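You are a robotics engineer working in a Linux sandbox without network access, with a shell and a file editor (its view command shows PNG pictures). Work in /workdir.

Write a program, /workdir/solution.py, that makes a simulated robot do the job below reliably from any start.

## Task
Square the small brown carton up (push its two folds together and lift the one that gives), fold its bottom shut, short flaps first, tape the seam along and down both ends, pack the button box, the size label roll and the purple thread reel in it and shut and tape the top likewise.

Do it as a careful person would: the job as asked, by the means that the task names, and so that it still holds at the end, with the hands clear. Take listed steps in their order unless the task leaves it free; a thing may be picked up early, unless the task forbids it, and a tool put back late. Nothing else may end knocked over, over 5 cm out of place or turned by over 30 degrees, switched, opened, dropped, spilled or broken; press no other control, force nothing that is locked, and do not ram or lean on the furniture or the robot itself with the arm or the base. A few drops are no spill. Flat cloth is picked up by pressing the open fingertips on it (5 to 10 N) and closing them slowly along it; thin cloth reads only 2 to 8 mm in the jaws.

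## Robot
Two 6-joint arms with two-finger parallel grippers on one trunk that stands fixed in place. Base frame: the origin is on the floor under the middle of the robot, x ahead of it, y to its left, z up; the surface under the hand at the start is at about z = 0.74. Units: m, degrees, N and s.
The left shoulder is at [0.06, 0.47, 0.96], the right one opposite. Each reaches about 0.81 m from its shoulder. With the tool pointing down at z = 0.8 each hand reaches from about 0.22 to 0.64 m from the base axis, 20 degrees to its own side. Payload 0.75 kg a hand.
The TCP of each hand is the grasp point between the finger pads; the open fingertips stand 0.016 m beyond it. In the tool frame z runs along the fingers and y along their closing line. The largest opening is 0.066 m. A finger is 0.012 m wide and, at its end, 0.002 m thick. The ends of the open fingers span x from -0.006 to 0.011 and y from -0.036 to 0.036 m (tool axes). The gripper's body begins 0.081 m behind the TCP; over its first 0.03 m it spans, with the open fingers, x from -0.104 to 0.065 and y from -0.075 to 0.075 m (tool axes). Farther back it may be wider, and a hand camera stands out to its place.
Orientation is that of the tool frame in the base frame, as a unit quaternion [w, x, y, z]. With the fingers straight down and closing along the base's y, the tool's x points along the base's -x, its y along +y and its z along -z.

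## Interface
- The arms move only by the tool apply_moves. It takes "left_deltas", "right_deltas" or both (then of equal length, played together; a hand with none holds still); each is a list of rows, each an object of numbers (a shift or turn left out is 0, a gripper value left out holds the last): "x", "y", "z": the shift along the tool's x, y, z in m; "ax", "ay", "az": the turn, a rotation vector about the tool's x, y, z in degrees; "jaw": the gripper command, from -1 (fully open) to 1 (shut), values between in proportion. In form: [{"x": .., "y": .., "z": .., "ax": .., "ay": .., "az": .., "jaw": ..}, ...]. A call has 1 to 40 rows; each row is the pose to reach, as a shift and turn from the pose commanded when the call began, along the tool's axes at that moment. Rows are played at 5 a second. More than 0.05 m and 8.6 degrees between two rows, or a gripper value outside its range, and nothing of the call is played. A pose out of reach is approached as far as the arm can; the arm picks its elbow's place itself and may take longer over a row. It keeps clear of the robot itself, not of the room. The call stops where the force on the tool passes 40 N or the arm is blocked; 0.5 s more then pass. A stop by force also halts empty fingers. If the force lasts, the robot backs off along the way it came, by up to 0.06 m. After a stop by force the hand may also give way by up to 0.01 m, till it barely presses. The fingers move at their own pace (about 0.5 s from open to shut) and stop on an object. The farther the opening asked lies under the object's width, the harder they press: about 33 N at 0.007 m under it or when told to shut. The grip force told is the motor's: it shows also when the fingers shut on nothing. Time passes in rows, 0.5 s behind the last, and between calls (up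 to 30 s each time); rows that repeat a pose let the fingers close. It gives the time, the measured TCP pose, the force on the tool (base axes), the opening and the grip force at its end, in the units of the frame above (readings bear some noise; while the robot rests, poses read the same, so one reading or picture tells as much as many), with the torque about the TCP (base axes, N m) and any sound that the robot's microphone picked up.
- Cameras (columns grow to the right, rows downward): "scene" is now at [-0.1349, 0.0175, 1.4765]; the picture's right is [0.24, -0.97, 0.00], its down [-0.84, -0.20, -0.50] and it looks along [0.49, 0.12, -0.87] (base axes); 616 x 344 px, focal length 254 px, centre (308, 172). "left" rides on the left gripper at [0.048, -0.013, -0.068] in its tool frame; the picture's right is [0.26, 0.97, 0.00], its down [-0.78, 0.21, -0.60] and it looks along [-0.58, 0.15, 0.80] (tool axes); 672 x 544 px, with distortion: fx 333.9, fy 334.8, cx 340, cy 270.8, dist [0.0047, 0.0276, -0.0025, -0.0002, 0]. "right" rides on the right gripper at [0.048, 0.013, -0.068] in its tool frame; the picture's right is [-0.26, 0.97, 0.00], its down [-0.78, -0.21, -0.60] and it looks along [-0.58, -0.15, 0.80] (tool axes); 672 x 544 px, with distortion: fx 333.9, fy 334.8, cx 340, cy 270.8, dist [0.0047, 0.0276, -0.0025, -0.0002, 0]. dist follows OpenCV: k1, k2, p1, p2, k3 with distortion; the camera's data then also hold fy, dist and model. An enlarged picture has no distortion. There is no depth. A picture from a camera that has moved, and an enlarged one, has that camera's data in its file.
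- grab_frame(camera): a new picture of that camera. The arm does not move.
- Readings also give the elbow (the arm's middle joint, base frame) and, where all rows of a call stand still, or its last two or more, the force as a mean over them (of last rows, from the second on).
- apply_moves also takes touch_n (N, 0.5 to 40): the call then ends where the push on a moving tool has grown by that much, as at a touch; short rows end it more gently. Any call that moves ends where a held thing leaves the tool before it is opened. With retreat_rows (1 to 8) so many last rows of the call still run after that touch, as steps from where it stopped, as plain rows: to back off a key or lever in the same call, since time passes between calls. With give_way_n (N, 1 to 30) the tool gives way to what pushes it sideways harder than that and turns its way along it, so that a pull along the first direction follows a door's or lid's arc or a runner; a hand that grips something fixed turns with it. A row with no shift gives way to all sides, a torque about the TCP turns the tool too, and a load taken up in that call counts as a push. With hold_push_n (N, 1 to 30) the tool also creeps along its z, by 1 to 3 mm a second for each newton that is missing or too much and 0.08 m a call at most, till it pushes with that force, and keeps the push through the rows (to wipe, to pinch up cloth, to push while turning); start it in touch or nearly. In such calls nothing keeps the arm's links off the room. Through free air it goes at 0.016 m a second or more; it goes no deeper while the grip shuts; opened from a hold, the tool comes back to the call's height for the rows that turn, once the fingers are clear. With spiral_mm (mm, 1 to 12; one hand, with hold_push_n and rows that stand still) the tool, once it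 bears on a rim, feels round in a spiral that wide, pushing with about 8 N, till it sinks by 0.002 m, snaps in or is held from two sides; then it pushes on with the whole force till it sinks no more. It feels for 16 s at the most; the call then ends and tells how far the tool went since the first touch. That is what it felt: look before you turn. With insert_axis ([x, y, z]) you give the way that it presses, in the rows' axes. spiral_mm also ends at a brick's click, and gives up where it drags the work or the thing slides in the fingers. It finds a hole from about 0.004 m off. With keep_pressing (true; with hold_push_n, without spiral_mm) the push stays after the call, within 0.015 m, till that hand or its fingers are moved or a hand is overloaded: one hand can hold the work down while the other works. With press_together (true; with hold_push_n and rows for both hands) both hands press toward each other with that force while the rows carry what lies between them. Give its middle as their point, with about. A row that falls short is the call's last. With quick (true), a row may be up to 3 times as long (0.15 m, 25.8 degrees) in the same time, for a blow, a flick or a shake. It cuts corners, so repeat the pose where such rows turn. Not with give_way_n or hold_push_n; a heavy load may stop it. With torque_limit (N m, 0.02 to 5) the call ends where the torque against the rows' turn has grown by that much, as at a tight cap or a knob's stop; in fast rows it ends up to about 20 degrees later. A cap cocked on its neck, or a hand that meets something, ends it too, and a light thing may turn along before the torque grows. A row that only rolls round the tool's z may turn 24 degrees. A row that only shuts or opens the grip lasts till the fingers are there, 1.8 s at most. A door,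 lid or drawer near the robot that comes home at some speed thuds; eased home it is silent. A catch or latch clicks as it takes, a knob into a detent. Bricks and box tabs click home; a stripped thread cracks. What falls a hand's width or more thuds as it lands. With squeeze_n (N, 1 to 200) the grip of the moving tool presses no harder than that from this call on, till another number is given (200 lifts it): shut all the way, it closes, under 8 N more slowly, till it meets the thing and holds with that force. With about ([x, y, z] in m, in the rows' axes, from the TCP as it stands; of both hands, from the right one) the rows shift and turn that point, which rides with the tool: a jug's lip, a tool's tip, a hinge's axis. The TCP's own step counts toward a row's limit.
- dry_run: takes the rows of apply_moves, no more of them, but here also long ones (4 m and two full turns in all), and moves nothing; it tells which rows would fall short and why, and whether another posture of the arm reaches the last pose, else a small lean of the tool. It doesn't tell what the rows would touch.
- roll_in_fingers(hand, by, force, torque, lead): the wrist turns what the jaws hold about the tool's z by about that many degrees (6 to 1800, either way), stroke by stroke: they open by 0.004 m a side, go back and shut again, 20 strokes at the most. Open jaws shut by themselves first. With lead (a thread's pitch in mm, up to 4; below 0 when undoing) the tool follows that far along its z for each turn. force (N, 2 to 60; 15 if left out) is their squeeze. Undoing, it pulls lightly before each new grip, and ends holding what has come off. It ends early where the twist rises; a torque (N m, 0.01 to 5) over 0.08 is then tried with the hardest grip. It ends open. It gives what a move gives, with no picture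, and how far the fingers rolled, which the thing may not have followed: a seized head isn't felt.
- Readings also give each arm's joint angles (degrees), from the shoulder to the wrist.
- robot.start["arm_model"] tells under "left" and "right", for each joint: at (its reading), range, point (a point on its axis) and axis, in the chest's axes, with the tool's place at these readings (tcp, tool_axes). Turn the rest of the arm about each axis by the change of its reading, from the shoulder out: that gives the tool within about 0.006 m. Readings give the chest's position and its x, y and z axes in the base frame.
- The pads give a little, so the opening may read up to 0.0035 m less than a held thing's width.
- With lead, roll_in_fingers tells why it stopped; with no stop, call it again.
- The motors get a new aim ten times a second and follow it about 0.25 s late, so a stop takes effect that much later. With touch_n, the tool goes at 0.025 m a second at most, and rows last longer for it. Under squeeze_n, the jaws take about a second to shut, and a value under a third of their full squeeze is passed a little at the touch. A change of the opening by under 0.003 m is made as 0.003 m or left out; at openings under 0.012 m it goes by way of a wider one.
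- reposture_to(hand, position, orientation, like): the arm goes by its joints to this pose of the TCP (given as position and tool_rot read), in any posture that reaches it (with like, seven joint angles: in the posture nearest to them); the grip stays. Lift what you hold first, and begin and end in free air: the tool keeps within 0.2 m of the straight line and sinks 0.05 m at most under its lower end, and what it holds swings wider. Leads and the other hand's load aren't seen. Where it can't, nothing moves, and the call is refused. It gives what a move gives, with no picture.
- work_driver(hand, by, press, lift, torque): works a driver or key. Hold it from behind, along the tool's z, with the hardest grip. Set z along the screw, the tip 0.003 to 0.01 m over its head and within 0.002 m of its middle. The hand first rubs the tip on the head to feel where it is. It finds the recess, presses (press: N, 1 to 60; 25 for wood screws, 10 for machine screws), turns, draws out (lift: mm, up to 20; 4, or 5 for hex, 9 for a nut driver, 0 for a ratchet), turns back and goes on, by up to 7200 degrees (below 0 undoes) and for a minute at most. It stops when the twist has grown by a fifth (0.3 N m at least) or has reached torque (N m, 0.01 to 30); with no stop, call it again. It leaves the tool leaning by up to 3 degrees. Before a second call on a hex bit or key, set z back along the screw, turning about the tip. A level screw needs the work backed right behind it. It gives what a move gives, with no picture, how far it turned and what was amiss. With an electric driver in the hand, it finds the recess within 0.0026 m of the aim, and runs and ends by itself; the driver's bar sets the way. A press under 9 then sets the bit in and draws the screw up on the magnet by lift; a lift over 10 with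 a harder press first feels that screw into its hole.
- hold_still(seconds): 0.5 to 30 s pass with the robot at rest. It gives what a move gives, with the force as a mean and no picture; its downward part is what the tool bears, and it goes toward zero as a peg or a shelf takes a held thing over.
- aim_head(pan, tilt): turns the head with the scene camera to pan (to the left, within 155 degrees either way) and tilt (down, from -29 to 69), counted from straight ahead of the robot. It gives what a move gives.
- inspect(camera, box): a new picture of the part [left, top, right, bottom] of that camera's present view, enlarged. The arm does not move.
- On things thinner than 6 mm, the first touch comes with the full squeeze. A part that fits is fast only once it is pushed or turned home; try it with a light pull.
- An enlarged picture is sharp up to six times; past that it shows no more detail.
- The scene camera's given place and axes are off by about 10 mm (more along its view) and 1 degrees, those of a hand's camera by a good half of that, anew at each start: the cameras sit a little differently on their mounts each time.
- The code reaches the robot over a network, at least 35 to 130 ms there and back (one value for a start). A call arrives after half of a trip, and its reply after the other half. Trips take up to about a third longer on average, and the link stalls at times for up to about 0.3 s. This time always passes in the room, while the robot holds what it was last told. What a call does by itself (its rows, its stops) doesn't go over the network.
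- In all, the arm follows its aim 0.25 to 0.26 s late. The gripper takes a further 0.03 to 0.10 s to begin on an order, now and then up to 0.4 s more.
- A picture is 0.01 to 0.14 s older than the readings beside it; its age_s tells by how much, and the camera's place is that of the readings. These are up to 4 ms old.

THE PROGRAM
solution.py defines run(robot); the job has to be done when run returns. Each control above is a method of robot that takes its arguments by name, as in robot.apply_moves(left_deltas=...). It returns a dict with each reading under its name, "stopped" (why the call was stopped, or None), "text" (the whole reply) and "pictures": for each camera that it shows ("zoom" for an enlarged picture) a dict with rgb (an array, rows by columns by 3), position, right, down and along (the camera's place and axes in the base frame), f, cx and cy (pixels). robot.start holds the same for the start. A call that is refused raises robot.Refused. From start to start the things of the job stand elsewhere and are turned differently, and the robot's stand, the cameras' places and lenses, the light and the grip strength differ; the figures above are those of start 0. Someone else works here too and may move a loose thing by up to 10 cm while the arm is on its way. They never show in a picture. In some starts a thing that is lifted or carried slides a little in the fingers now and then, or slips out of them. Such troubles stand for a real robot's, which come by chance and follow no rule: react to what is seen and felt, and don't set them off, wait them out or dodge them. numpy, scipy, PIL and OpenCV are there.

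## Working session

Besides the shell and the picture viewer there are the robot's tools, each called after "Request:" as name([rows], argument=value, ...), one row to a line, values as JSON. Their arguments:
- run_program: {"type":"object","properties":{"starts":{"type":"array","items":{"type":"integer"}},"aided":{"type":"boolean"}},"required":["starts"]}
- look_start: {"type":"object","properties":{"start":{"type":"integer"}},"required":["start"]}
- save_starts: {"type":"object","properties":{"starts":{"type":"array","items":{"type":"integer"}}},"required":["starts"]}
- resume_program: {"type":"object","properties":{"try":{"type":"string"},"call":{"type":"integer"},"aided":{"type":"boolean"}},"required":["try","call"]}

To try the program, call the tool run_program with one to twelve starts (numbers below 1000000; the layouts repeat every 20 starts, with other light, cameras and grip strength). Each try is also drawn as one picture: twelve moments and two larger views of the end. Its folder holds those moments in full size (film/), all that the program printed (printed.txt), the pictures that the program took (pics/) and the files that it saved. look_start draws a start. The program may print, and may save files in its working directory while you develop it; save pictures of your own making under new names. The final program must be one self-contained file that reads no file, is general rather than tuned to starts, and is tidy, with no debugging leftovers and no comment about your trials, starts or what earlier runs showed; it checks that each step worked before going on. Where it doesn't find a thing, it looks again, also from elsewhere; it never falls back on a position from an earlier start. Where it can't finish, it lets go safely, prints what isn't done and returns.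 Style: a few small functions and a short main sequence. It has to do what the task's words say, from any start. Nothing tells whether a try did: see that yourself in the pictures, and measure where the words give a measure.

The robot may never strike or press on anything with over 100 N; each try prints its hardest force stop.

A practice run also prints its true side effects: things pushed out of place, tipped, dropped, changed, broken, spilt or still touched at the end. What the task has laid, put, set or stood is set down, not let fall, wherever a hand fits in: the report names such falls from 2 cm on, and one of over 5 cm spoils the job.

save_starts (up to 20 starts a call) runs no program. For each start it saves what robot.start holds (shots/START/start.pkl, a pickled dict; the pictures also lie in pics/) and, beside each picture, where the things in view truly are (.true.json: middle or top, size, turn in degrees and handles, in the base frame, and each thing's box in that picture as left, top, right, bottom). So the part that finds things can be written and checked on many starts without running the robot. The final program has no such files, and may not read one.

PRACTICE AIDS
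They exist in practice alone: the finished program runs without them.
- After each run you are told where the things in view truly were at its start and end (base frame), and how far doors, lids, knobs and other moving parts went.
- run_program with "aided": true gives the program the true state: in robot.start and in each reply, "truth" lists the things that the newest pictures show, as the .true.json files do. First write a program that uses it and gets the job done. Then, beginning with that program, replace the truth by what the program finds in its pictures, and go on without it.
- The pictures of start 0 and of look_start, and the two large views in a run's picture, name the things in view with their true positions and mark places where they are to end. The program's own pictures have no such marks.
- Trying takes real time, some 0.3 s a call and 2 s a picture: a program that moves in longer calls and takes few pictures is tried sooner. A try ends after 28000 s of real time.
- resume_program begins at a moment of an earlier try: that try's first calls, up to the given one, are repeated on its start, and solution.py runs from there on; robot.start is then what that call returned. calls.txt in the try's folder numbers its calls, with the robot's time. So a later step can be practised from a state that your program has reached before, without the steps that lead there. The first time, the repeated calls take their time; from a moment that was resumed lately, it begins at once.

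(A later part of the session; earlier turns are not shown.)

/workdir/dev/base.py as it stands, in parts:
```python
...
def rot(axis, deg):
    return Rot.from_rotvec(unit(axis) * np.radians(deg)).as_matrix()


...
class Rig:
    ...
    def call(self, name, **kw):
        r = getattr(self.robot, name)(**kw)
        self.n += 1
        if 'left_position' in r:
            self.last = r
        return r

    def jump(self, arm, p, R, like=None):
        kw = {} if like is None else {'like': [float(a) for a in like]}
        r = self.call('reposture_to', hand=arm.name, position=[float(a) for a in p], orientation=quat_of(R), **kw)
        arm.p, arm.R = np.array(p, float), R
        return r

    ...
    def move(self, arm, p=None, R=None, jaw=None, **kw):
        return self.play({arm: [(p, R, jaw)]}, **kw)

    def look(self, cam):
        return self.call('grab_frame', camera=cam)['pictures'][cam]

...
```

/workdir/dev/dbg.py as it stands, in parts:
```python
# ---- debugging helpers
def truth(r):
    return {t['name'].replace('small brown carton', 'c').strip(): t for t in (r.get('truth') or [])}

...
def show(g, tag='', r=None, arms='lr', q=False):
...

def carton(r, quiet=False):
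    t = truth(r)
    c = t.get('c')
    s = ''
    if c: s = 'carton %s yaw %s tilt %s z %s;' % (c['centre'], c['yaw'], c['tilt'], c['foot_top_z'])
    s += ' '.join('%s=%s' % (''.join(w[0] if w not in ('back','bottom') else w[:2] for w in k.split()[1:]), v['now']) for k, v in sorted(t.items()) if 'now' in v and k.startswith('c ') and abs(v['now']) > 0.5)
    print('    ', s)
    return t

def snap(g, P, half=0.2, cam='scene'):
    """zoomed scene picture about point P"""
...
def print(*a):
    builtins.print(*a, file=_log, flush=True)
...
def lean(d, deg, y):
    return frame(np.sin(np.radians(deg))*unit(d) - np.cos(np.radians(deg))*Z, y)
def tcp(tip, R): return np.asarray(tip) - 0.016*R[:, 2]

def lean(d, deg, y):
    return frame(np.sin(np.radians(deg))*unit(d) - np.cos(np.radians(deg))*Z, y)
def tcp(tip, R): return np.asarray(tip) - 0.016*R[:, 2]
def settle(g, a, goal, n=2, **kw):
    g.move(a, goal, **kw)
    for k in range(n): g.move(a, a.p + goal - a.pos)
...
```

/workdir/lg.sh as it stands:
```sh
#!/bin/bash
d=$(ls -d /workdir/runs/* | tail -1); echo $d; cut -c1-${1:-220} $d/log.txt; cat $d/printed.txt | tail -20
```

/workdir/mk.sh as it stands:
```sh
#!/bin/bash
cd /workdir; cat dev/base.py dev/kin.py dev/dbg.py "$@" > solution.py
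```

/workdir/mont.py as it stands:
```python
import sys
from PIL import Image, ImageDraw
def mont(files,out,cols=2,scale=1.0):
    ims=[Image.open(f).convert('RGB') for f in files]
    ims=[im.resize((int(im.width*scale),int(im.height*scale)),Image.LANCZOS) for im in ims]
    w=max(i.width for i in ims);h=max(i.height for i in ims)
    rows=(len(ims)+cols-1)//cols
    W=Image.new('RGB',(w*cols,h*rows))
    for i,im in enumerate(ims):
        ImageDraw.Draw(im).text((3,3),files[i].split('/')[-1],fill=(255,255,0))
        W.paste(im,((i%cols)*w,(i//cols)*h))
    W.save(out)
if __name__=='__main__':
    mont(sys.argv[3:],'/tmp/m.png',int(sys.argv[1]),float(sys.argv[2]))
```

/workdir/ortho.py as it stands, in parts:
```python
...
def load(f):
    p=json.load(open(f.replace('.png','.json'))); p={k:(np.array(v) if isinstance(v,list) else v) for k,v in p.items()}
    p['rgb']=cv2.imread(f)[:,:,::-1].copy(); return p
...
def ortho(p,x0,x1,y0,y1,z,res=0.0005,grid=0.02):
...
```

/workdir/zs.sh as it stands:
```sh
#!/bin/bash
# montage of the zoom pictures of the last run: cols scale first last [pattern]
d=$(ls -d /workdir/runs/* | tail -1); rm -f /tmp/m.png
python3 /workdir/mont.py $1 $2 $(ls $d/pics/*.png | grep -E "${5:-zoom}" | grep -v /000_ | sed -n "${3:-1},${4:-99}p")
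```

Request:
run_program(starts=[6], aided=true)

```text
start 6: the program crashed; ended at 18 s after 15 calls; force stops 0; side effects: parcel front bottom is still touched; picture: runs/018_start6/film.png
truly, at the start (base frame, m): small brown carton middle [0.477, -0.115, 0.742], turned -90.0 degrees; button box middle [0.369, 0.05, 0.756], turned -152.0 degrees; small brown carton inside top [0.435, -0.115, 0.808], turned -90.0 degrees; size label roll middle [0.498, 0.131, 0.755], turned 73.0 degrees; purple thread reel middle [0.507, 0.04, 0.769], turned -40.0 degrees; small brown carton left bottom flap middle [0.4, -0.085, 0.748], turned to 0.0 degrees (shut 90.0, open 0.0); small brown carton front bottom flap middle [0.396, -0.115, 0.742], turned to 0.0 degrees (shut 90.0, open 0.0); small brown carton back bottom flap middle [0.396, -0.245, 0.75], turned to 0.0 degrees (shut 90.0, open 0.0); green thumb knob middle [0.449, 0.21, 0.757], turned -90.0 degrees; small brown carton left wall middle [0.477, -0.085, 0.748], turned to 2.0 degrees (shut 90.0, open 0.0); blue thumb knob middle [0.501, 0.21, 0.757], turned -90.0 degrees; tension spring middle [0.449, 0.26, 0.757], turned -90.0 degrees; small brown carton back wall middle [0.477, -0.245, 0.75], turned to 178.0 degrees (shut 90.0, open 0.0); tension spring middle [0.501, 0.26, 0.757], turned -90.0 degrees; yellow thumb knob middle [0.553, 0.21, 0.757], turned -90.0 degrees; spring peg board middle [0.527, 0.235, 0.747], turned -90.0 degrees
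truly, at the end (base frame, m): small brown carton middle [0.489, -0.122, 0.742], turned -91.0 degrees; button box middle [0.369, 0.05, 0.756], turned -152.0 degrees; small brown carton inside top [0.447, -0.121, 0.808], turned -91.0 degrees; size label roll middle [0.498, 0.131, 0.755], turned 73.0 degrees; purple thread reel middle [0.507, 0.04, 0.769], turned -40.0 degrees; small brown carton front bottom flap middle [0.408, -0.12, 0.742], turned to -0.1 degrees (shut 90.0, open 0.0); small brown carton left bottom flap middle [0.413, -0.09, 0.748], turned to 0.1 degrees (shut 90.0, open 0.0); small brown carton right wall middle [0.486, -0.282, 0.744], turned to 2.0 degrees (shut 90.0, open 0.0); small brown carton right bottom flap middle [0.409, -0.28, 0.744], turned to -0.0 degrees (shut 90.0, open 0.0); small brown carton back wall middle [0.487, -0.252, 0.75], turned to 178.0 degrees (shut 90.0, open 0.0); red tape gun middle [0.526, -0.456, 0.769], turned 10.0 degrees; small brown carton left wall middle [0.49, -0.092, 0.748], turned to 2.0 degrees (shut 90.0, open 0.0); small brown carton back bottom flap middle [0.405, -0.25, 0.75], turned to 0.0 degrees (shut 90.0, open 0.0); small brown carton back top flap middle [0.568, -0.254, 0.75], turned to 0.0 degrees (shut 90.0, open 0.0); small brown carton left top flap middle [0.567, -0.094, 0.748], turned to 0.0 degrees (shut 90.0, open 0.0); carton leaflet middle [0.736, -0.16, 0.873], turned -90.0 degrees
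truly, parts that move: small brown carton left bottom flap turns from 90 (shut) to 0 (open) degrees: 0 at the start, 0 to 0.1 on the way, 0.1 at the end; small brown carton front bottom flap turns from 90 (shut) to 0 (open) degrees: 0 at the start, -0.1 to 0 on the way, -0.1 at the end; small brown carton back bottom flap turns from 90 (shut) to 0 (open) degrees: 0 at the start, 0 to 0 on the way, 0 at the end; small brown carton left wall turns from 90 (shut) to 0 (open) degrees: 2 at the start, 2 to 2 on the way, 2 at the end; small brown carton back wall turns from 90 (shut) to 0 (open) degrees: 178 at the start, 178 to 178 on the way, 178 at the end; small brown carton back top flap turns from 90 (shut) to 0 (open) degrees: 0 at the start, 0 to 0 on the way, 0 at the end; small brown carton front top flap turns from 90 (shut) to 0 (open) degrees: 0 at the start, 0 to 0 on the way, 0 at the end; small brown carton left top flap turns from 90 (shut) to 0 (open) degrees: 0 at the start, 0 to 0 on the way, 0 at the end
Traceback (most recent call last):
  File "solution.py", line 251, in run
    c, u, v = cpose(g)
              ~~~~~^^^
  File "solution.py", line 229, in cpose
    t = truth(g.last)['c']; c = np.array(t['centre']); u = rot(Z, t['yaw']) @ X
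        ~~~~~~~~~~~~~^^^^^
KeyError: 'c'
```

```bash
cd /workdir; ./lg.sh; ./zs.sh 3 0.6 1 9
```

```text
/workdir/runs/018_start6
#4  |L 333 -116 773 e 0 4 -9 F 0 1 4 w0 q 74 60 57 -47 45 20 |R 475 -360 776 e -2 0 -3 F 2 0 3 w0 q 0 35 104 44 51 -32
#6 touch |L 332 -114 756 e 0 0 0 F -2 10 2 w0 |R 474 -360 756 e 0 0 0 F -4 0 1 w0
[ 0.35314942 -0.12068775  0.75184781]
#9 ready |L 341 -120 765 e -3 -1 4 F -4 14 4 w0
#11 fwd |L 361 -122 759 e -4 -2 4 F -5 17 5 w0
#12 pinned |L 366 -129 759 e -3 -9 19 F -7 15 12 w0
     carton [0.489, -0.122, 0.742] yaw -91.0 tilt 0 z [0.74, 0.744];baw=178.0 lw=2.0
Traceback (most recent call last):
  File "solution.py", line 251, in run
    c, u, v = cpose(g)
              ~~~~~^^^
  File "solution.py", line 229, in cpose
    t = truth(g.last)['c']; c = np.array(t['centre']); u = rot(Z, t['yaw']) @ X
        ~~~~~~~~~~~~~^^^^^
KeyError: 'c'
```

View /tmp/m.png

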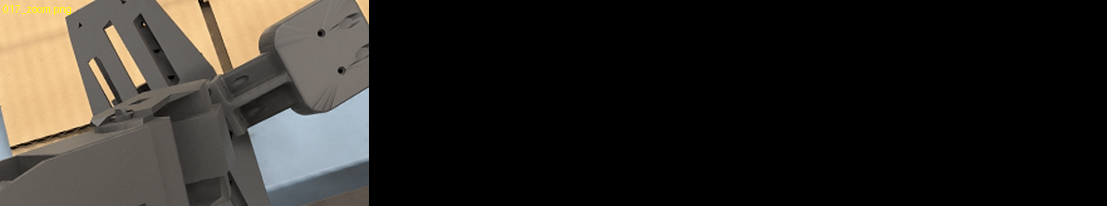

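```bash
cd /workdir; python3 - <<'EOF'
s=open('dev/dbg.py').read()
s=s.replace("""def truth(r):
    return {t['name'].replace('small brown carton', 'c').strip(): t for t in (r.get('truth') or [])}""","""_T = {}
def truth(r, fresh=False):
    t = {t['name'].replace('small brown carton', 'c').strip(): t for t in (r.get('truth') or [])}
    _T.update(t)
    return t if fresh else _T""")
s=s.replace("""def carton(r, quiet=False):
    t = truth(r)""","""def carton(r, quiet=False):
    t = truth(r, True)""")
open('dev/dbg.py','w').write(s)
EOF
sed -i 's/snap(g, tl, 0.1); g.look(.left.)/snap(g, c, 0.25)/' dev/e8.py; ./mk.sh dev/e8.py
```

```text
(no output)
```

Request:
run_program(starts=[6], aided=true)

```text
start 6: the program ran to its end; ended at 64 s after 34 calls; force stops 0; side effects: none; picture: runs/019_start6/film.png
truly, at the start (base frame, m): small brown carton middle [0.477, -0.115, 0.742], turned -90.0 degrees; button box middle [0.369, 0.05, 0.756], turned -152.0 degrees; small brown carton inside top [0.435, -0.115, 0.808], turned -90.0 degrees; size label roll middle [0.498, 0.131, 0.755], turned 73.0 degrees; purple thread reel middle [0.507, 0.04, 0.769], turned -40.0 degrees; small brown carton left bottom flap middle [0.4, -0.085, 0.748], turned to 0.0 degrees (shut 90.0, open 0.0); small brown carton front bottom flap middle [0.396, -0.115, 0.742], turned to 0.0 degrees (shut 90.0, open 0.0); small brown carton back bottom flap middle [0.396, -0.245, 0.75], turned to 0.0 degrees (shut 90.0, open 0.0); green thumb knob middle [0.449, 0.21, 0.757], turned -90.0 degrees; small brown carton left wall middle [0.477, -0.085, 0.748], turned to 2.0 degrees (shut 90.0, open 0.0); blue thumb knob middle [0.501, 0.21, 0.757], turned -90.0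 degrees; tension spring middle [0.449, 0.26, 0.757], turned -90.0 degrees; small brown carton back wall middle [0.477, -0.245, 0.75], turned to 178.0 degrees (shut 90.0, open 0.0); tension spring middle [0.501, 0.26, 0.757], turned -90.0 degrees; yellow thumb knob middle [0.553, 0.21, 0.757], turned -90.0 degrees; spring peg board middle [0.527, 0.235, 0.747], turned -90.0 degrees
truly, at the end (base frame, m): small brown carton middle [0.504, -0.04, 0.742], turned -87.0 degrees; button box middle [0.366, 0.062, 0.756], turned -145.0 degrees; small brown carton inside top [0.461, -0.042, 0.808], turned -87.0 degrees; size label roll middle [0.498, 0.131, 0.755], turned 73.0 degrees; purple thread reel middle [0.509, 0.078, 0.769], turned -21.0 degrees; small brown carton back bottom flap middle [0.429, -0.166, 0.788], turned to 1.2 degrees (shut 90.0, open 0.0); small brown carton front bottom flap middle [0.422, -0.044, 0.742], turned to 0.0 degrees (shut 90.0, open 0.0); small brown carton right bottom flap middle [0.434, -0.2, 0.764], turned to -0.0 degrees (shut 90.0, open 0.0); small brown carton left bottom flap middle [0.424, -0.009, 0.767], turned to 1.2 degrees (shut 90.0, open 0.0); small brown carton right wall middle [0.512, -0.196, 0.764], turned to 19.5 degrees (shut 90.0, open 0.0); small brown carton back wall middle [0.51, -0.162, 0.789], turned to 160.5 degrees (shut 90.0, open 0.0); red tape gun middle [0.526, -0.456, 0.769], turned 10.0 degrees; small brown carton left wall middle [0.502, -0.005, 0.767], turned to 19.5 degrees (shut 90.0, open 0.0); small brown carton back top flap middle [0.591, -0.158, 0.789], turned to 0.0 degrees (shut 90.0, open 0.0); small brown carton front top flap middle [0.585, -0.035, 0.742], turned to 0.2 degrees (shut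 90.0, open 0.0); small brown carton left top flap middle [0.579, -0.001, 0.767], turned to 0.0 degrees (shut 90.0, open 0.0)
truly, parts that move: small brown carton left bottom flap turns from 90 (shut) to 0 (open) degrees: 0 at the start, 0 to 6.1 on the way, 1.2 at the end; small brown carton front bottom flap turns from 90 (shut) to 0 (open) degrees: 0 at the start, -0.6 to 0.5 on the way, 0 at the end; small brown carton back bottom flap turns from 90 (shut) to 0 (open) degrees: 0 at the start, 0 to 5 on the way, 1.2 at the end; small brown carton left wall turns from 90 (shut) to 0 (open) degrees: 2 at the start, 2 to 60.8 on the way, 19.5 at the end; small brown carton back wall turns from 90 (shut) to 0 (open) degrees: 178 at the start, 119.3 to 178 on the way, 160.5 at the end; small brown carton back top flap turns from 90 (shut) to 0 (open) degrees: 0 at the start, 0 to 0 on the way, 0 at the end; small brown carton front top flap turns from 90 (shut) to 0 (open) degrees: 0 at the start, 0 to 0.2 on the way, 0.2 at the end; small brown carton left top flap turns from 90 (shut) to 0 (open) degrees: 0 at the start, 0 to 0 on the way, 0 at the end
```

```bash
cd /workdir; ./lg.sh; ./zs.sh 3 0.6 2 10
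```

```text
/workdir/runs/019_start6
#4  |L 333 -116 773 e 0 4 -9 F 0 1 4 w0 q 74 60 57 -47 45 20 |R 475 -360 776 e -2 0 -3 F 2 0 3 w0 q 0 35 104 44 51 -32
#6 touch |L 333 -114 756 e 0 0 0 F -2 10 2 w0 |R 474 -360 756 e 0 0 0 F -4 0 1 w0
[ 0.35314942 -0.12068775  0.75184781]
#9 ready |L 342 -121 765 e -2 -1 3 F -4 8 3 w0
#11 fwd |L 359 -122 759 e -5 -2 3 F -6 16 4 w0
#12 pinned |L 364 -128 759 e -4 -8 19 F -6 13 12 w0
     carton [0.488, -0.12, 0.742] yaw -91.0 tilt 0 z [0.74, 0.744];baw=178.0 lw=2.0
#15 in |L 365 -128 759 e -3 -8 19 F -6 14 12 w0 |R 477 -351 756 e 3 -16 -1 F -4 -7 0 w0
     carton [0.489, -0.119, 0.742] yaw -91.0 tilt 0 z [0.74, 0.744];baw=178.0 lw=2.0
#16 arc 20 |L 369 -126 758 e 1 -7 19 F -4 13 12 w0 |R 490 -342 786 e 5 -15 -8 F 8 -3 -6 w0
     carton [0.492, -0.112, 0.743] yaw -88.0 tilt 1 z [0.741, 0.745];baw=164.7 lw=15.3
#18 arc 45 |L 370 -125 759 e 2 -6 19 F -4 11 11 w0 |R 493 -316 830 e 7 -12 3 F -2 -4 4 w0
     carton [0.493, -0.109, 0.742] yaw -87.0 tilt 1 z [0.74, 0.744];baw=139.5 lw=40.5
#20 arc 70 |L 372 -125 759 e 4 -6 19 F -4 10 10 w0 |R 492 -278 842 e 5 -13 -6 F -2 -5 0 w0
     carton [0.494, -0.106, 0.742] yaw -86.0 tilt 0 z [0.74, 0.744];babof=2.6 baw=121.5 lw=58.5 rw=58.5
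#22 arc 95 |L 378 -122 759 e 10 -2 20 F -4 12 12 w0 |R 506 -259 844 e 19 -39 -9 F 0 -13 0 w0 r -1 0 -5
     carton [0.499, -0.092, 0.743] yaw -80.0 tilt 1 z [0.74, 0.746];babof=5.0 baw=119.3 fbof=-0.6 lbof=6.1 lw=60.7 rw=60.7
#24 arc 45 |L 373 -124 756 e 5 -4 16 F -2 6 8 w0 |R 486 -302 822 e 0 2 -5 F 7 0 -6 w0
     carton [0.496, -0.07, 0.742] yaw -85.0 tilt 0 z [0.74, 0.744];babof=1.2 baw=153.3 lbof=1.2 lw=26.7
#26 arc 20 |L 373 -124 756 e 5 -4 16 F -1 6 8 w0 |R 484 -329 788 e -1 -1 -6 F 5 -1 -5 w0
     carton [0.496, -0.07, 0.742] yaw -85.0 tilt 0 z [0.74, 0.744];babof=1.2 baw=153.3 lbof=1.2 lw=26.7
#28 arc 130 |L 373 -124 756 e 5 -4 16 F -2 4 8 w0 |R 490 -166 830 e 1 -4 1 F -7 -4 5 w0
     carton [0.504, -0.04, 0.742] yaw -87.0 tilt 0 z [0.74, 0.744];babof=1.2 baw=160.5 lbof=1.2 lw=19.5
#30 arc 80 |L 373 -124 756 e 5 -4 16 F -1 4 8 w0 |R 488 -245 846 e 1 2 -6 F 8 2 -6 w0
     carton [0.504, -0.04, 0.742] yaw -87.0 tilt 0 z [0.74, 0.743];babof=1.2 baw=160.5 lbof=1.2 lw=19.5
#32 arc 40 |L 373 -124 756 e 5 -4 16 F -2 4 8 w0 |R 486 -309 816 e 0 0 -6 F 5 0 -7 w0
     carton [0.504, -0.04, 0.742] yaw -87.0 tilt 0 z [0.74, 0.743];babof=1.2 baw=160.5 lbof=1.2 lw=19.5
     carton [0.504, -0.04, 0.742] yaw -87.0 tilt 0 z [0.74, 0.743];babof=1.2 baw=160.5 lbof=1.2 lw=19.5
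```

View /tmp/m.png

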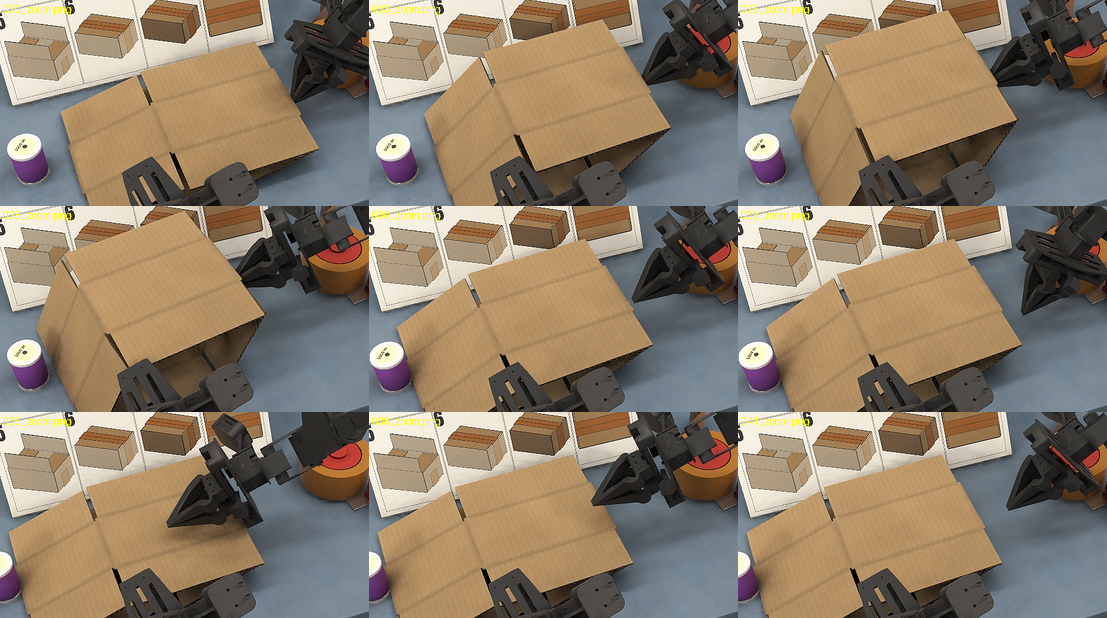

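```bash
cd /workdir
cat ortho.py; for d in runs/00[3-9]* runs/01[0-6]*; do echo $d $(ls $d/pics | grep png | grep -v ^000 | tr '\n' ' '); done
```

```text
import json,numpy as np,cv2,sys
def load(f):
    p=json.load(open(f.replace('.png','.json'))); p={k:(np.array(v) if isinstance(v,list) else v) for k,v in p.items()}
    p['rgb']=cv2.imread(f)[:,:,::-1].copy(); return p
def proj(p,P):
    d=P-p['position']; z=d@p['along']; x=d@p['right']/z; y=d@p['down']/z
    if 'dist' in p and p['dist'] is not None:
        k1,k2,p1,p2,k3=p['dist']; r=x*x+y*y; s=1+k1*r+k2*r*r+k3*r**3
        x,y=x*s+2*p1*x*y+p2*(r+2*x*x),y*s+p1*(r+2*y*y)+2*p2*x*y
    return p['cx']+p['f']*x,p['cy']+p.get('fy',p['f'])*y
def ortho(p,x0,x1,y0,y1,z,res=0.0005,grid=0.02):
    xs=np.arange(x1,x0,-res);ys=np.arange(y1,y0,-res)
    P=np.stack(np.broadcast_arrays(xs[:,None],ys[None],z),-1)
    u,v=proj(p,P); im=cv2.remap(p['rgb'],u.astype('f4'),v.astype('f4'),cv2.INTER_CUBIC)
    if grid:
        for x in np.arange(np.ceil(x0/grid)*grid,x1,grid):
            r=int((x1-x)/res); im[r:r+1,::3]=(255,255,0); cv2.putText(im,'%.2f'%x,(0,r),0,0.35,(255,255,255))
        for y in np.arange(np.ceil(y0/grid)*grid,y1,grid):
            c=int((y1-y)/res); im[::3,c:c+1]=(255,255,0); cv2.putText(im,'%.2f'%y,(c-15,10),0,0.35,(255,255,255))
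    return im
runs/003_start1 004_scene.png 005_zoom.png 006_zoom.png 007_zoom.png 008_zoom.png 009_zoom.png 010_right.png
runs/004_start1 003_right.png
runs/005_start1 003_right.png 007_right.png 009_right.png 013_right.png 018_scene.png 019_zoom.png 021_zoom.png 023_zoom.png 026_zoom.png 027_right.png
runs/006_start2 003_right.png 004_zoom.png 007_right.png 008_zoom.png 011_right.png 012_zoom.png
runs/007_start1 003_right.png 004_zoom.png 007_right.png 008_zoom.png 011_scene.png 013_scene.png 014_zoom.png 016_zoom.png 026_zoom.png 028_zoom.png 031_zoom.png 033_zoom.png 035_zoom.png
runs/008_start1 011_scene.png 012_zoom.png 014_zoom.png 016_zoom.png 019_zoom.png 021_zoom.png 024_zoom.png
runs/009_start1 011_scene.png 012_zoom.png 014_zoom.png 016_zoom.png 019_zoom.png 021_zoom.png 024_zoom.png
runs/010_start1 011_scene.png 012_zoom.png 014_zoom.png 016_zoom.png 019_zoom.png 021_zoom.png 024_zoom.png
runs/011_start1 011_scene.png 012_zoom.png 014_zoom.png 016_zoom.png 019_zoom.png 021_zoom.png 024_zoom.png
runs/012_start1 003_right.png 004_zoom.png 007_left.png 008_zoom.png 016_scene.png 017_zoom.png 026_zoom.png 028_zoom.png 033_zoom.png 041_zoom.png 043_zoom.png 049_zoom.png 058_zoom.png 060_zoom.png
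runs/013_start1 009_scene.png 010_zoom.png 020_zoom.png 026_zoom.png 036_zoom.png 042_zoom.png 053_zoom.png 059_zoom.png 069_zoom.png
runs/014_start1 009_scene.png 010_zoom.png 020_zoom.png 026_zoom.png 035_zoom.png 042_zoom.png 051_zoom.png 057_zoom.png 066_zoom.png
runs/015_start1 012_scene.png 013_zoom.png 015_zoom.png 019_zoom.png 021_zoom.png 023_zoom.png 026_zoom.png
runs/016_start1 023_scene.png 024_zoom.png 026_zoom.png 030_zoom.png 032_zoom.png 034_zoom.png
```

```bash
cd /workdir; python3 mont.py 3 0.75 runs/004_start1/pics/003_right.png runs/006_start2/pics/{004,008,012}_zoom.png runs/007_start1/pics/{004,008}_zoom.png
```

```text
(no output)
```

View /tmp/m.png

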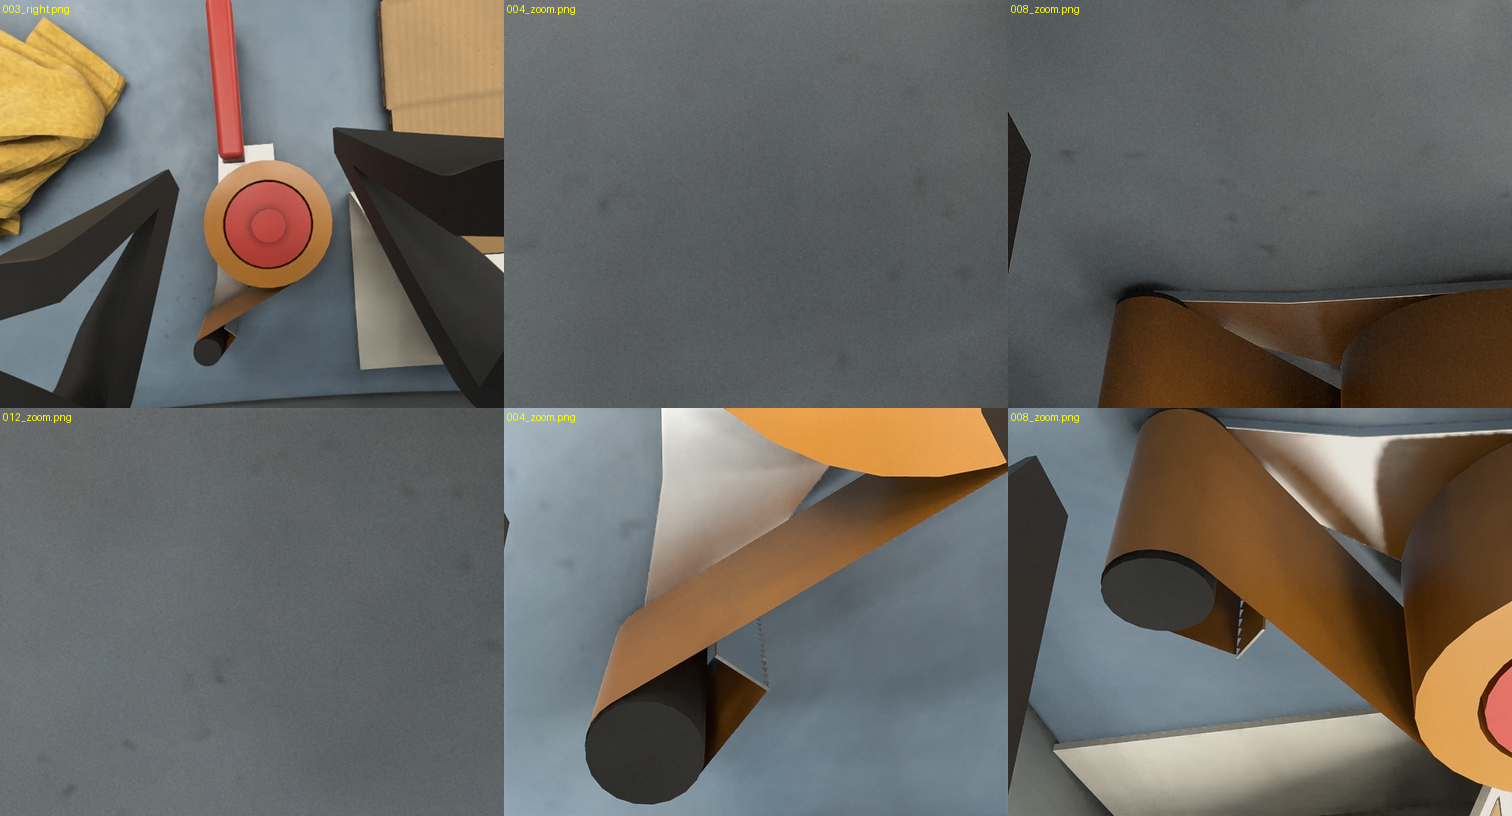

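```bash
cd /workdir; python3 - <<'EOF'
from ortho import *
p=load('runs/004_start1/pics/003_right.png'); print(p['position'],p['along'])
ims=[ortho(p,.32,.69,-.56,-.38,z,0.0005,0.02) for z in (0.798,0.787,0.742)]
cv2.imwrite('/tmp/m.png',np.hstack(ims)[:,:,::-1])
import glob
for s in range(20):
    for f in glob.glob('shots/%d/pics/*.true.json'%s):
        d=json.load(open(f))
        t=[t for t in (d if isinstance(d,list) else d.get('things',d)) if t['name']=='red tape gun']
        if t:
            t=t[0]; a=np.radians(t['yaw']); h=np.array(t['handles'][0])-t['centre']
            print(s,t['centre'],t['yaw'],t['size'],np.round([h[0]*np.cos(a)+h[1]*np.sin(a),-h[0]*np.sin(a)+h[1]*np.cos(a)],3)); break
EOF
```

```text
[ 0.4988 -0.4774  0.9923] [ 0.1045 -0.0059 -0.9945]
0 [0.489, -0.436, 0.769] -6.0 [0.307, 0.125, 0.058] [-0.093 -0.018]
12 [0.462, -0.558, 0.769] 5.0 [0.307, 0.125, 0.058] [-0.093 -0.017]
18 [0.456, -0.43, 0.769] 15.0 [0.307, 0.125, 0.058] [-0.094 -0.018]
```

View /tmp/m.png

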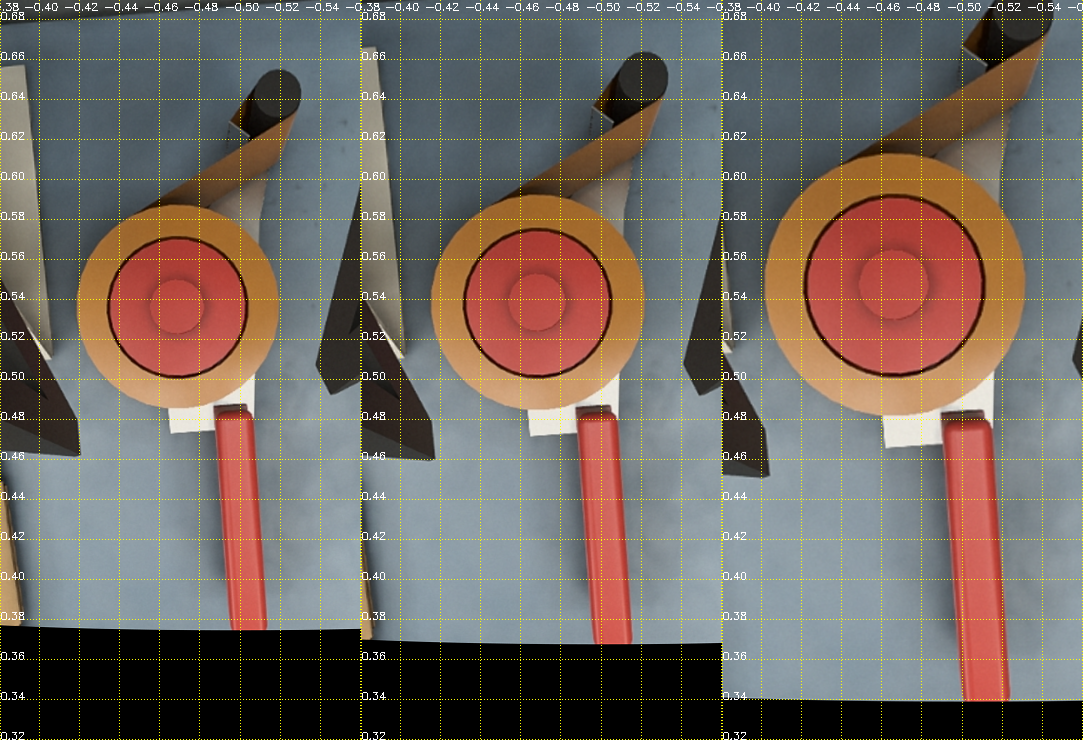

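```bash
cd /workdir
cat > dev/e9.py <<'EOF'

def gunlog(g):
    t = truth(g.last, True)
    for k, v in t.items():
        if 'tape' in k: print('     ', k, {a: b for a, b in v.items() if a not in ('name', 'box')})

def run(robot):
    g = Rig(robot)
    g.call('aim_head', pan=-25, tilt=45)
    c = np.array([0.477, -0.115, 0.74]); u = rot(Z, -90) @ X; v = np.cross(Z, u)
    G = rot(Z, 10); H = np.array([0.526, -0.456, 0.769]) + G @ [-0.0935, -0.018, 0]
    roller = H + G @ [0.2345, -0.031, 0]
    R0 = lean(G[:, 0], 45, G[:, 1]); p0 = H + G @ [0.048, 0, -0.006]
    RL = rot(v, -35) @ lean(v, 0, v); tl = tcp(c - 0.03*u + 0.009*Z, RL)
    g.jump(g.L, tl + 0.05*Z, RL); g.move(g.L, tl - 0.012*Z, step=0.01)
    g.jump(g.R, p0 + 0.1*Z, R0); g.move(g.R, p0 + 0.04*Z); settle(g, g.R, p0, step=0.01); show(g, 'at', q=True)
    g.look('right')
    g.move(g.R, jaw=1); show(g, 'shut')
    Tp, TR = G.T @ (p0 - roller), G.T @ R0
    g.move(g.R, g.R.p + 0.12*Z, step=0.015); show(g, 'up'); g.look('right'); gunlog(g)
    def pose(P, d, phi):
        a = -(np.cos(np.radians(phi))*d + np.sin(np.radians(phi))*Z); w = np.cross(Z, d)*-1
        w = np.cross(-d, Z); Gm = np.column_stack([a, np.cross(w, a), w])
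        return P + Gm @ Tp, Gm @ TR
    P = c + 0.13*u + 0.0*v + (0.0115 + 0.0125)*Z; d = -X
    g.move(g.R, *pose(P + 0.12*Z, d, 45), step=0.02, turn=5); show(g, 'turned', q=True); g.look('right'); gunlog(g)
    g.move(g.R, *pose(P + 0.04*Z, d, 45)); show(g, 'over')
    snap(g, P + 0.05*Z, 0.2); g.look('left'); gunlog(g)
    g.move(g.R, *pose(P - 0.02*Z, d, 45), step=0.004); show(g, 'down'); g.look('left'); g.look('right'); gunlog(g)
    g.move(g.R, *pose(P - 0.02*Z + 0.08*d, d, 45), step=0.005); show(g, 'pulled'); g.look('left'); g.look('right'); gunlog(g)
    snap(g, P + 0.05*Z, 0.2)
    g.move(g.R, *pose(P + 0.05*Z + 0.09*d, d, 45), step=0.005); show(g, 'lifted'); g.look('left'); gunlog(g)
    snap(g, P + 0.05*Z, 0.2)
    for phi in (70, 95, 120, 145):
        g.move(g.R, *pose(P + 0.05*Z + 0.09*d, d, phi), step=0.02, turn=4); show(g, 'tilt %d' % phi); g.look('left'); gunlog(g)
EOF
./mk.sh dev/e9.py
```

```text
(no output)
```

Request:
run_program(starts=[6], aided=true)

```text
start 6: the program ran to its end; ended at 39 s after 36 calls; force stops 0; side effects: parcel gun is still touched; picture: runs/020_start6/film.png
truly, at the start (base frame, m): small brown carton middle [0.477, -0.115, 0.742], turned -90.0 degrees; button box middle [0.369, 0.05, 0.756], turned -152.0 degrees; small brown carton inside top [0.435, -0.115, 0.808], turned -90.0 degrees; size label roll middle [0.498, 0.131, 0.755], turned 73.0 degrees; purple thread reel middle [0.507, 0.04, 0.769], turned -40.0 degrees; small brown carton left bottom flap middle [0.4, -0.085, 0.748], turned to 0.0 degrees (shut 90.0, open 0.0); small brown carton front bottom flap middle [0.396, -0.115, 0.742], turned to 0.0 degrees (shut 90.0, open 0.0); small brown carton back bottom flap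 middle [0.396, -0.245, 0.75], turned to 0.0 degrees (shut 90.0, open 0.0); green thumb knob middle [0.449, 0.21, 0.757], turned -90.0 degrees; small brown carton left wall middle [0.477, -0.085, 0.748], turned to 2.0 degrees (shut 90.0, open 0.0); blue thumb knob middle [0.501, 0.21, 0.757], turned -90.0 degrees; tension spring middle [0.449, 0.26, 0.757], turned -90.0 degrees; small brown carton back wall middle [0.477, -0.245, 0.75], turned to 178.0 degrees (shut 90.0, open 0.0); tension spring middle [0.501, 0.26, 0.757], turned -90.0 degrees; yellow thumb knob middle [0.553, 0.21, 0.757], turned -90.0 degrees; spring peg board middle [0.527, 0.235, 0.747], turned -90.0 degrees
truly, at the end (base frame, m): button box middle [0.369, 0.05, 0.756], turned -152.0 degrees; small brown carton inside top [0.435, -0.115, 0.808], turned -90.0 degrees; size label roll middle [0.498, 0.131, 0.755], turned 73.0 degrees; purple thread reel middle [0.507, 0.04, 0.769], turned -40.0 degrees; small brown carton left wall middle [0.477, -0.085, 0.748], turned to 2.0 degrees (shut 90.0, open 0.0); red tape gun middle [0.318, -0.244, 0.943], turned -2.0 degrees; small brown carton left bottom flap middle [0.4, -0.085, 0.748], turned to 0.0 degrees (shut 90.0, open 0.0); small brown carton left top flap middle [0.554, -0.085, 0.748], turned to 0.0 degrees (shut 90.0, open 0.0); small brown carton front bottom flap middle [0.396, -0.115, 0.742], turned to 0.0 degrees (shut 90.0, open 0.0); small brown carton front top flap middle [0.558, -0.115, 0.742], turned to -0.0 degrees (shut 90.0, open 0.0); small brown carton back wall middle [0.477, -0.245, 0.75], turned to 178.0 degrees (shut 90.0, open 0.0); small brown carton back bottom flap middle [0.396, -0.245, 0.75], turned to 0.4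 degrees (shut 90.0, open 0.0); small brown carton back top flap middle [0.558, -0.245, 0.75], turned to 0.0 degrees (shut 90.0, open 0.0); carton leaflet middle [0.736, -0.16, 0.873], turned -90.0 degrees; green thumb knob middle [0.449, 0.21, 0.757], turned -90.0 degrees; blue thumb knob middle [0.501, 0.21, 0.757], turned -90.0 degrees
truly, parts that move: small brown carton left bottom flap turns from 90 (shut) to 0 (open) degrees: 0 at the start, 0 to 0 on the way, 0 at the end; small brown carton front bottom flap turns from 90 (shut) to 0 (open) degrees: 0 at the start, 0 to 0 on the way, 0 at the end; small brown carton back bottom flap turns from 90 (shut) to 0 (open) degrees: 0 at the start, 0 to 0.4 on the way, 0.4 at the end; small brown carton left wall turns from 90 (shut) to 0 (open) degrees: 2 at the start, 2 to 2 on the way, 2 at the end; small brown carton back wall turns from 90 (shut) to 0 (open) degrees: 178 at the start, 178 to 178 on the way, 178 at the end; small brown carton left top flap turns from 90 (shut) to 0 (open) degrees: 0 at the start, 0 to 0 on the way, 0 at the end; small brown carton front top flap turns from 90 (shut) to 0 (open) degrees: 0 at the start, 0 to 0 on the way, -0 at the end; small brown carton back top flap turns from 90 (shut) to 0 (open) degrees: 0 at the start, 0 to 0 on the way, 0 at the end
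```

```bash
cd /workdir; ./lg.sh; ./zs.sh 4 0.55 1 16 'left|right|zoom'
```

```text
/workdir/runs/020_start6
STOP short
#8 at |L 472 -73 782 e 0 1 -1 F -1 -1 2 w66 q 46 71 29 28 58 -54 |R 483 -482 759 e -10 3 -13 F -1 2 -7 w66 q -7 30 133 -28 -27 13
#10 shut |L 472 -73 782 e 0 1 -1 F -1 0 3 w66 |R 484 -484 760 e -8 2 -12 F -3 -1 0 w22
#11 up |L 472 -72 782 e 0 1 -1 F -1 0 2 w66 |R 481 -484 870 e -11 1 -22 F 0 -1 -7 w22 r 0 3 0
      red tape gun {'centre': [0.518, -0.447, 0.875], 'size': [0.307, 0.125, 0.058], 'yaw': 16.0, 'tilt': 2, 'foot_top_z': [0.84, 0.91], 'handles': [[0.433, -0.49, 0.879]]}
STOP short
#13 turned |L 472 -72 782 e 0 1 -2 F -1 1 3 w66 q 46 71 29 28 58 -54 |R 425 -365 947 e 0 0 0 F 6 -1 -8 w22 q 4 -8 132 -131 -32 176
    right hand out of reach, approached as far as the arm can: row 11 (row 11: joint 6 at its end (1 is at the shoulder); short by 0.009 m and 2.0 degrees)
      red tape gun {'centre': [0.467, -0.354, 0.944], 'size': [0.307, 0.125, 0.058], 'yaw': 0.0, 'tilt': 45, 'foot_top_z': [0.834, 1.054], 'handles': [[0.375, -0.367, 0.964]]}
STOP short
#15 over |L 472 -72 782 e 0 1 -2 F -2 1 3 w66 |R 420 -351 948 e 0 0 0 F 9 0 -6 w22
    right hand out of reach, approached as far as the arm can: row 2 (row 2: joint 6 at its end (1 is at the shoulder); short by 0.019 m and 6.0 degrees)
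     carton [0.477, -0.115, 0.742] yaw -90.0 tilt 0 z [0.74, 0.743];baw=178.0 lw=2.0
      red tape gun {'centre': [0.463, -0.342, 0.945], 'size': [0.307, 0.125, 0.058], 'yaw': 0.0, 'tilt': 51, 'foot_top_z': [0.829, 1.061], 'handles': [[0.371, -0.353, 0.966]]}
#19 down |L 472 -72 781 e 1 2 -2 F -2 2 2 w66 |R 372 -239 906 e 5 0 8 F 2 -1 2 w22
      red tape gun {'centre': [0.412, -0.243, 0.89], 'size': [0.307, 0.125, 0.058], 'yaw': -1.0, 'tilt': 89, 'foot_top_z': [0.746, 1.035], 'handles': [[0.328, -0.242, 0.935]]}
#22 pulled |L 472 -72 781 e 1 2 -2 F -2 2 3 w66 |R 292 -237 904 e 5 2 7 F 7 1 -6 w22
      red tape gun {'centre': [0.334, -0.242, 0.889], 'size': [0.307, 0.125, 0.058], 'yaw': -1.0, 'tilt': 89, 'foot_top_z': [0.746, 1.033], 'handles': [[0.25, -0.241, 0.933]]}
     baw=178.0 lw=2.0
#26 lifted |L 472 -72 781 e 1 2 -2 F -3 4 3 w66 |R 275 -242 961 e -2 -3 -6 F 3 -2 -9 w22
      red tape gun {'centre': [0.316, -0.247, 0.943], 'size': [0.307, 0.125, 0.058], 'yaw': -2.0, 'tilt': 88, 'foot_top_z': [0.796, 1.089], 'handles': [[0.233, -0.245, 0.989]]}
     baw=178.0 lw=2.0
STOP short
#29 tilt 70 |L 472 -71 781 e 1 2 -2 F -3 3 3 w66 |R 275 -242 962 e 0 0 0 F 3 -1 -8 w22
    right hand out of reach, approached as far as the arm can: row 1 (row 1: joint 6 at its end (1 is at the shoulder); short by 0.012 m and 4.0 degrees)
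      red tape gun {'centre': [0.316, -0.247, 0.943], 'size': [0.307, 0.125, 0.058], 'yaw': -2.0, 'tilt': 88, 'foot_top_z': [0.796, 1.09], 'handles': [[0.233, -0.245, 0.989]]}
STOP short
#31 tilt 95 |L 472 -71 781 e 1 2 -2 F -3 3 2 w66 |R 276 -242 964 e 0 0 0 F -4 -6 -3 w22
    right hand out of reach, approached as far as the arm can: row 1 (row 1: joint 6 at its end (1 is at the shoulder); short by 0.012 m and 4.0 degrees)
      red tape gun {'centre': [0.317, -0.247, 0.945], 'size': [0.307, 0.125, 0.058], 'yaw': -2.0, 'tilt': 88, 'foot_top_z': [0.799, 1.091], 'handles': [[0.234, -0.245, 0.991]]}
STOP short
#33 tilt 120 |L 472 -71 781 e 1 2 -2 F -4 2 2 w66 |R 277 -240 963 e 0 0 0 F -7 -3 -4 w22
    right hand out of reach, approached as far as the arm can: row 1 (row 1: joint 6 at its end (1 is at the shoulder); short by 0.011 m and 4.0 degrees)
      red tape gun {'centre': [0.318, -0.245, 0.945], 'size': [0.307, 0.125, 0.058], 'yaw': -1.0, 'tilt': 88, 'foot_top_z': [0.798, 1.091], 'handles': [[0.234, -0.244, 0.99]]}
STOP short
#35 tilt 145 |L 472 -71 781 e 1 2 -2 F -4 3 3 w66 |R 277 -240 962 e 0 0 0 F -6 -4 -2 w22
    right hand out of reach, approached as far as the arm can: row 1 (row 1: joint 6 at its end (1 is at the shoulder); short by 0.01 m and 4.0 degrees)
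      red tape gun {'centre': [0.318, -0.244, 0.943], 'size': [0.307, 0.125, 0.058], 'yaw': -2.0, 'tilt': 89, 'foot_top_z': [0.796, 1.09], 'handles': [[0.235, -0.243, 0.99]]}
```

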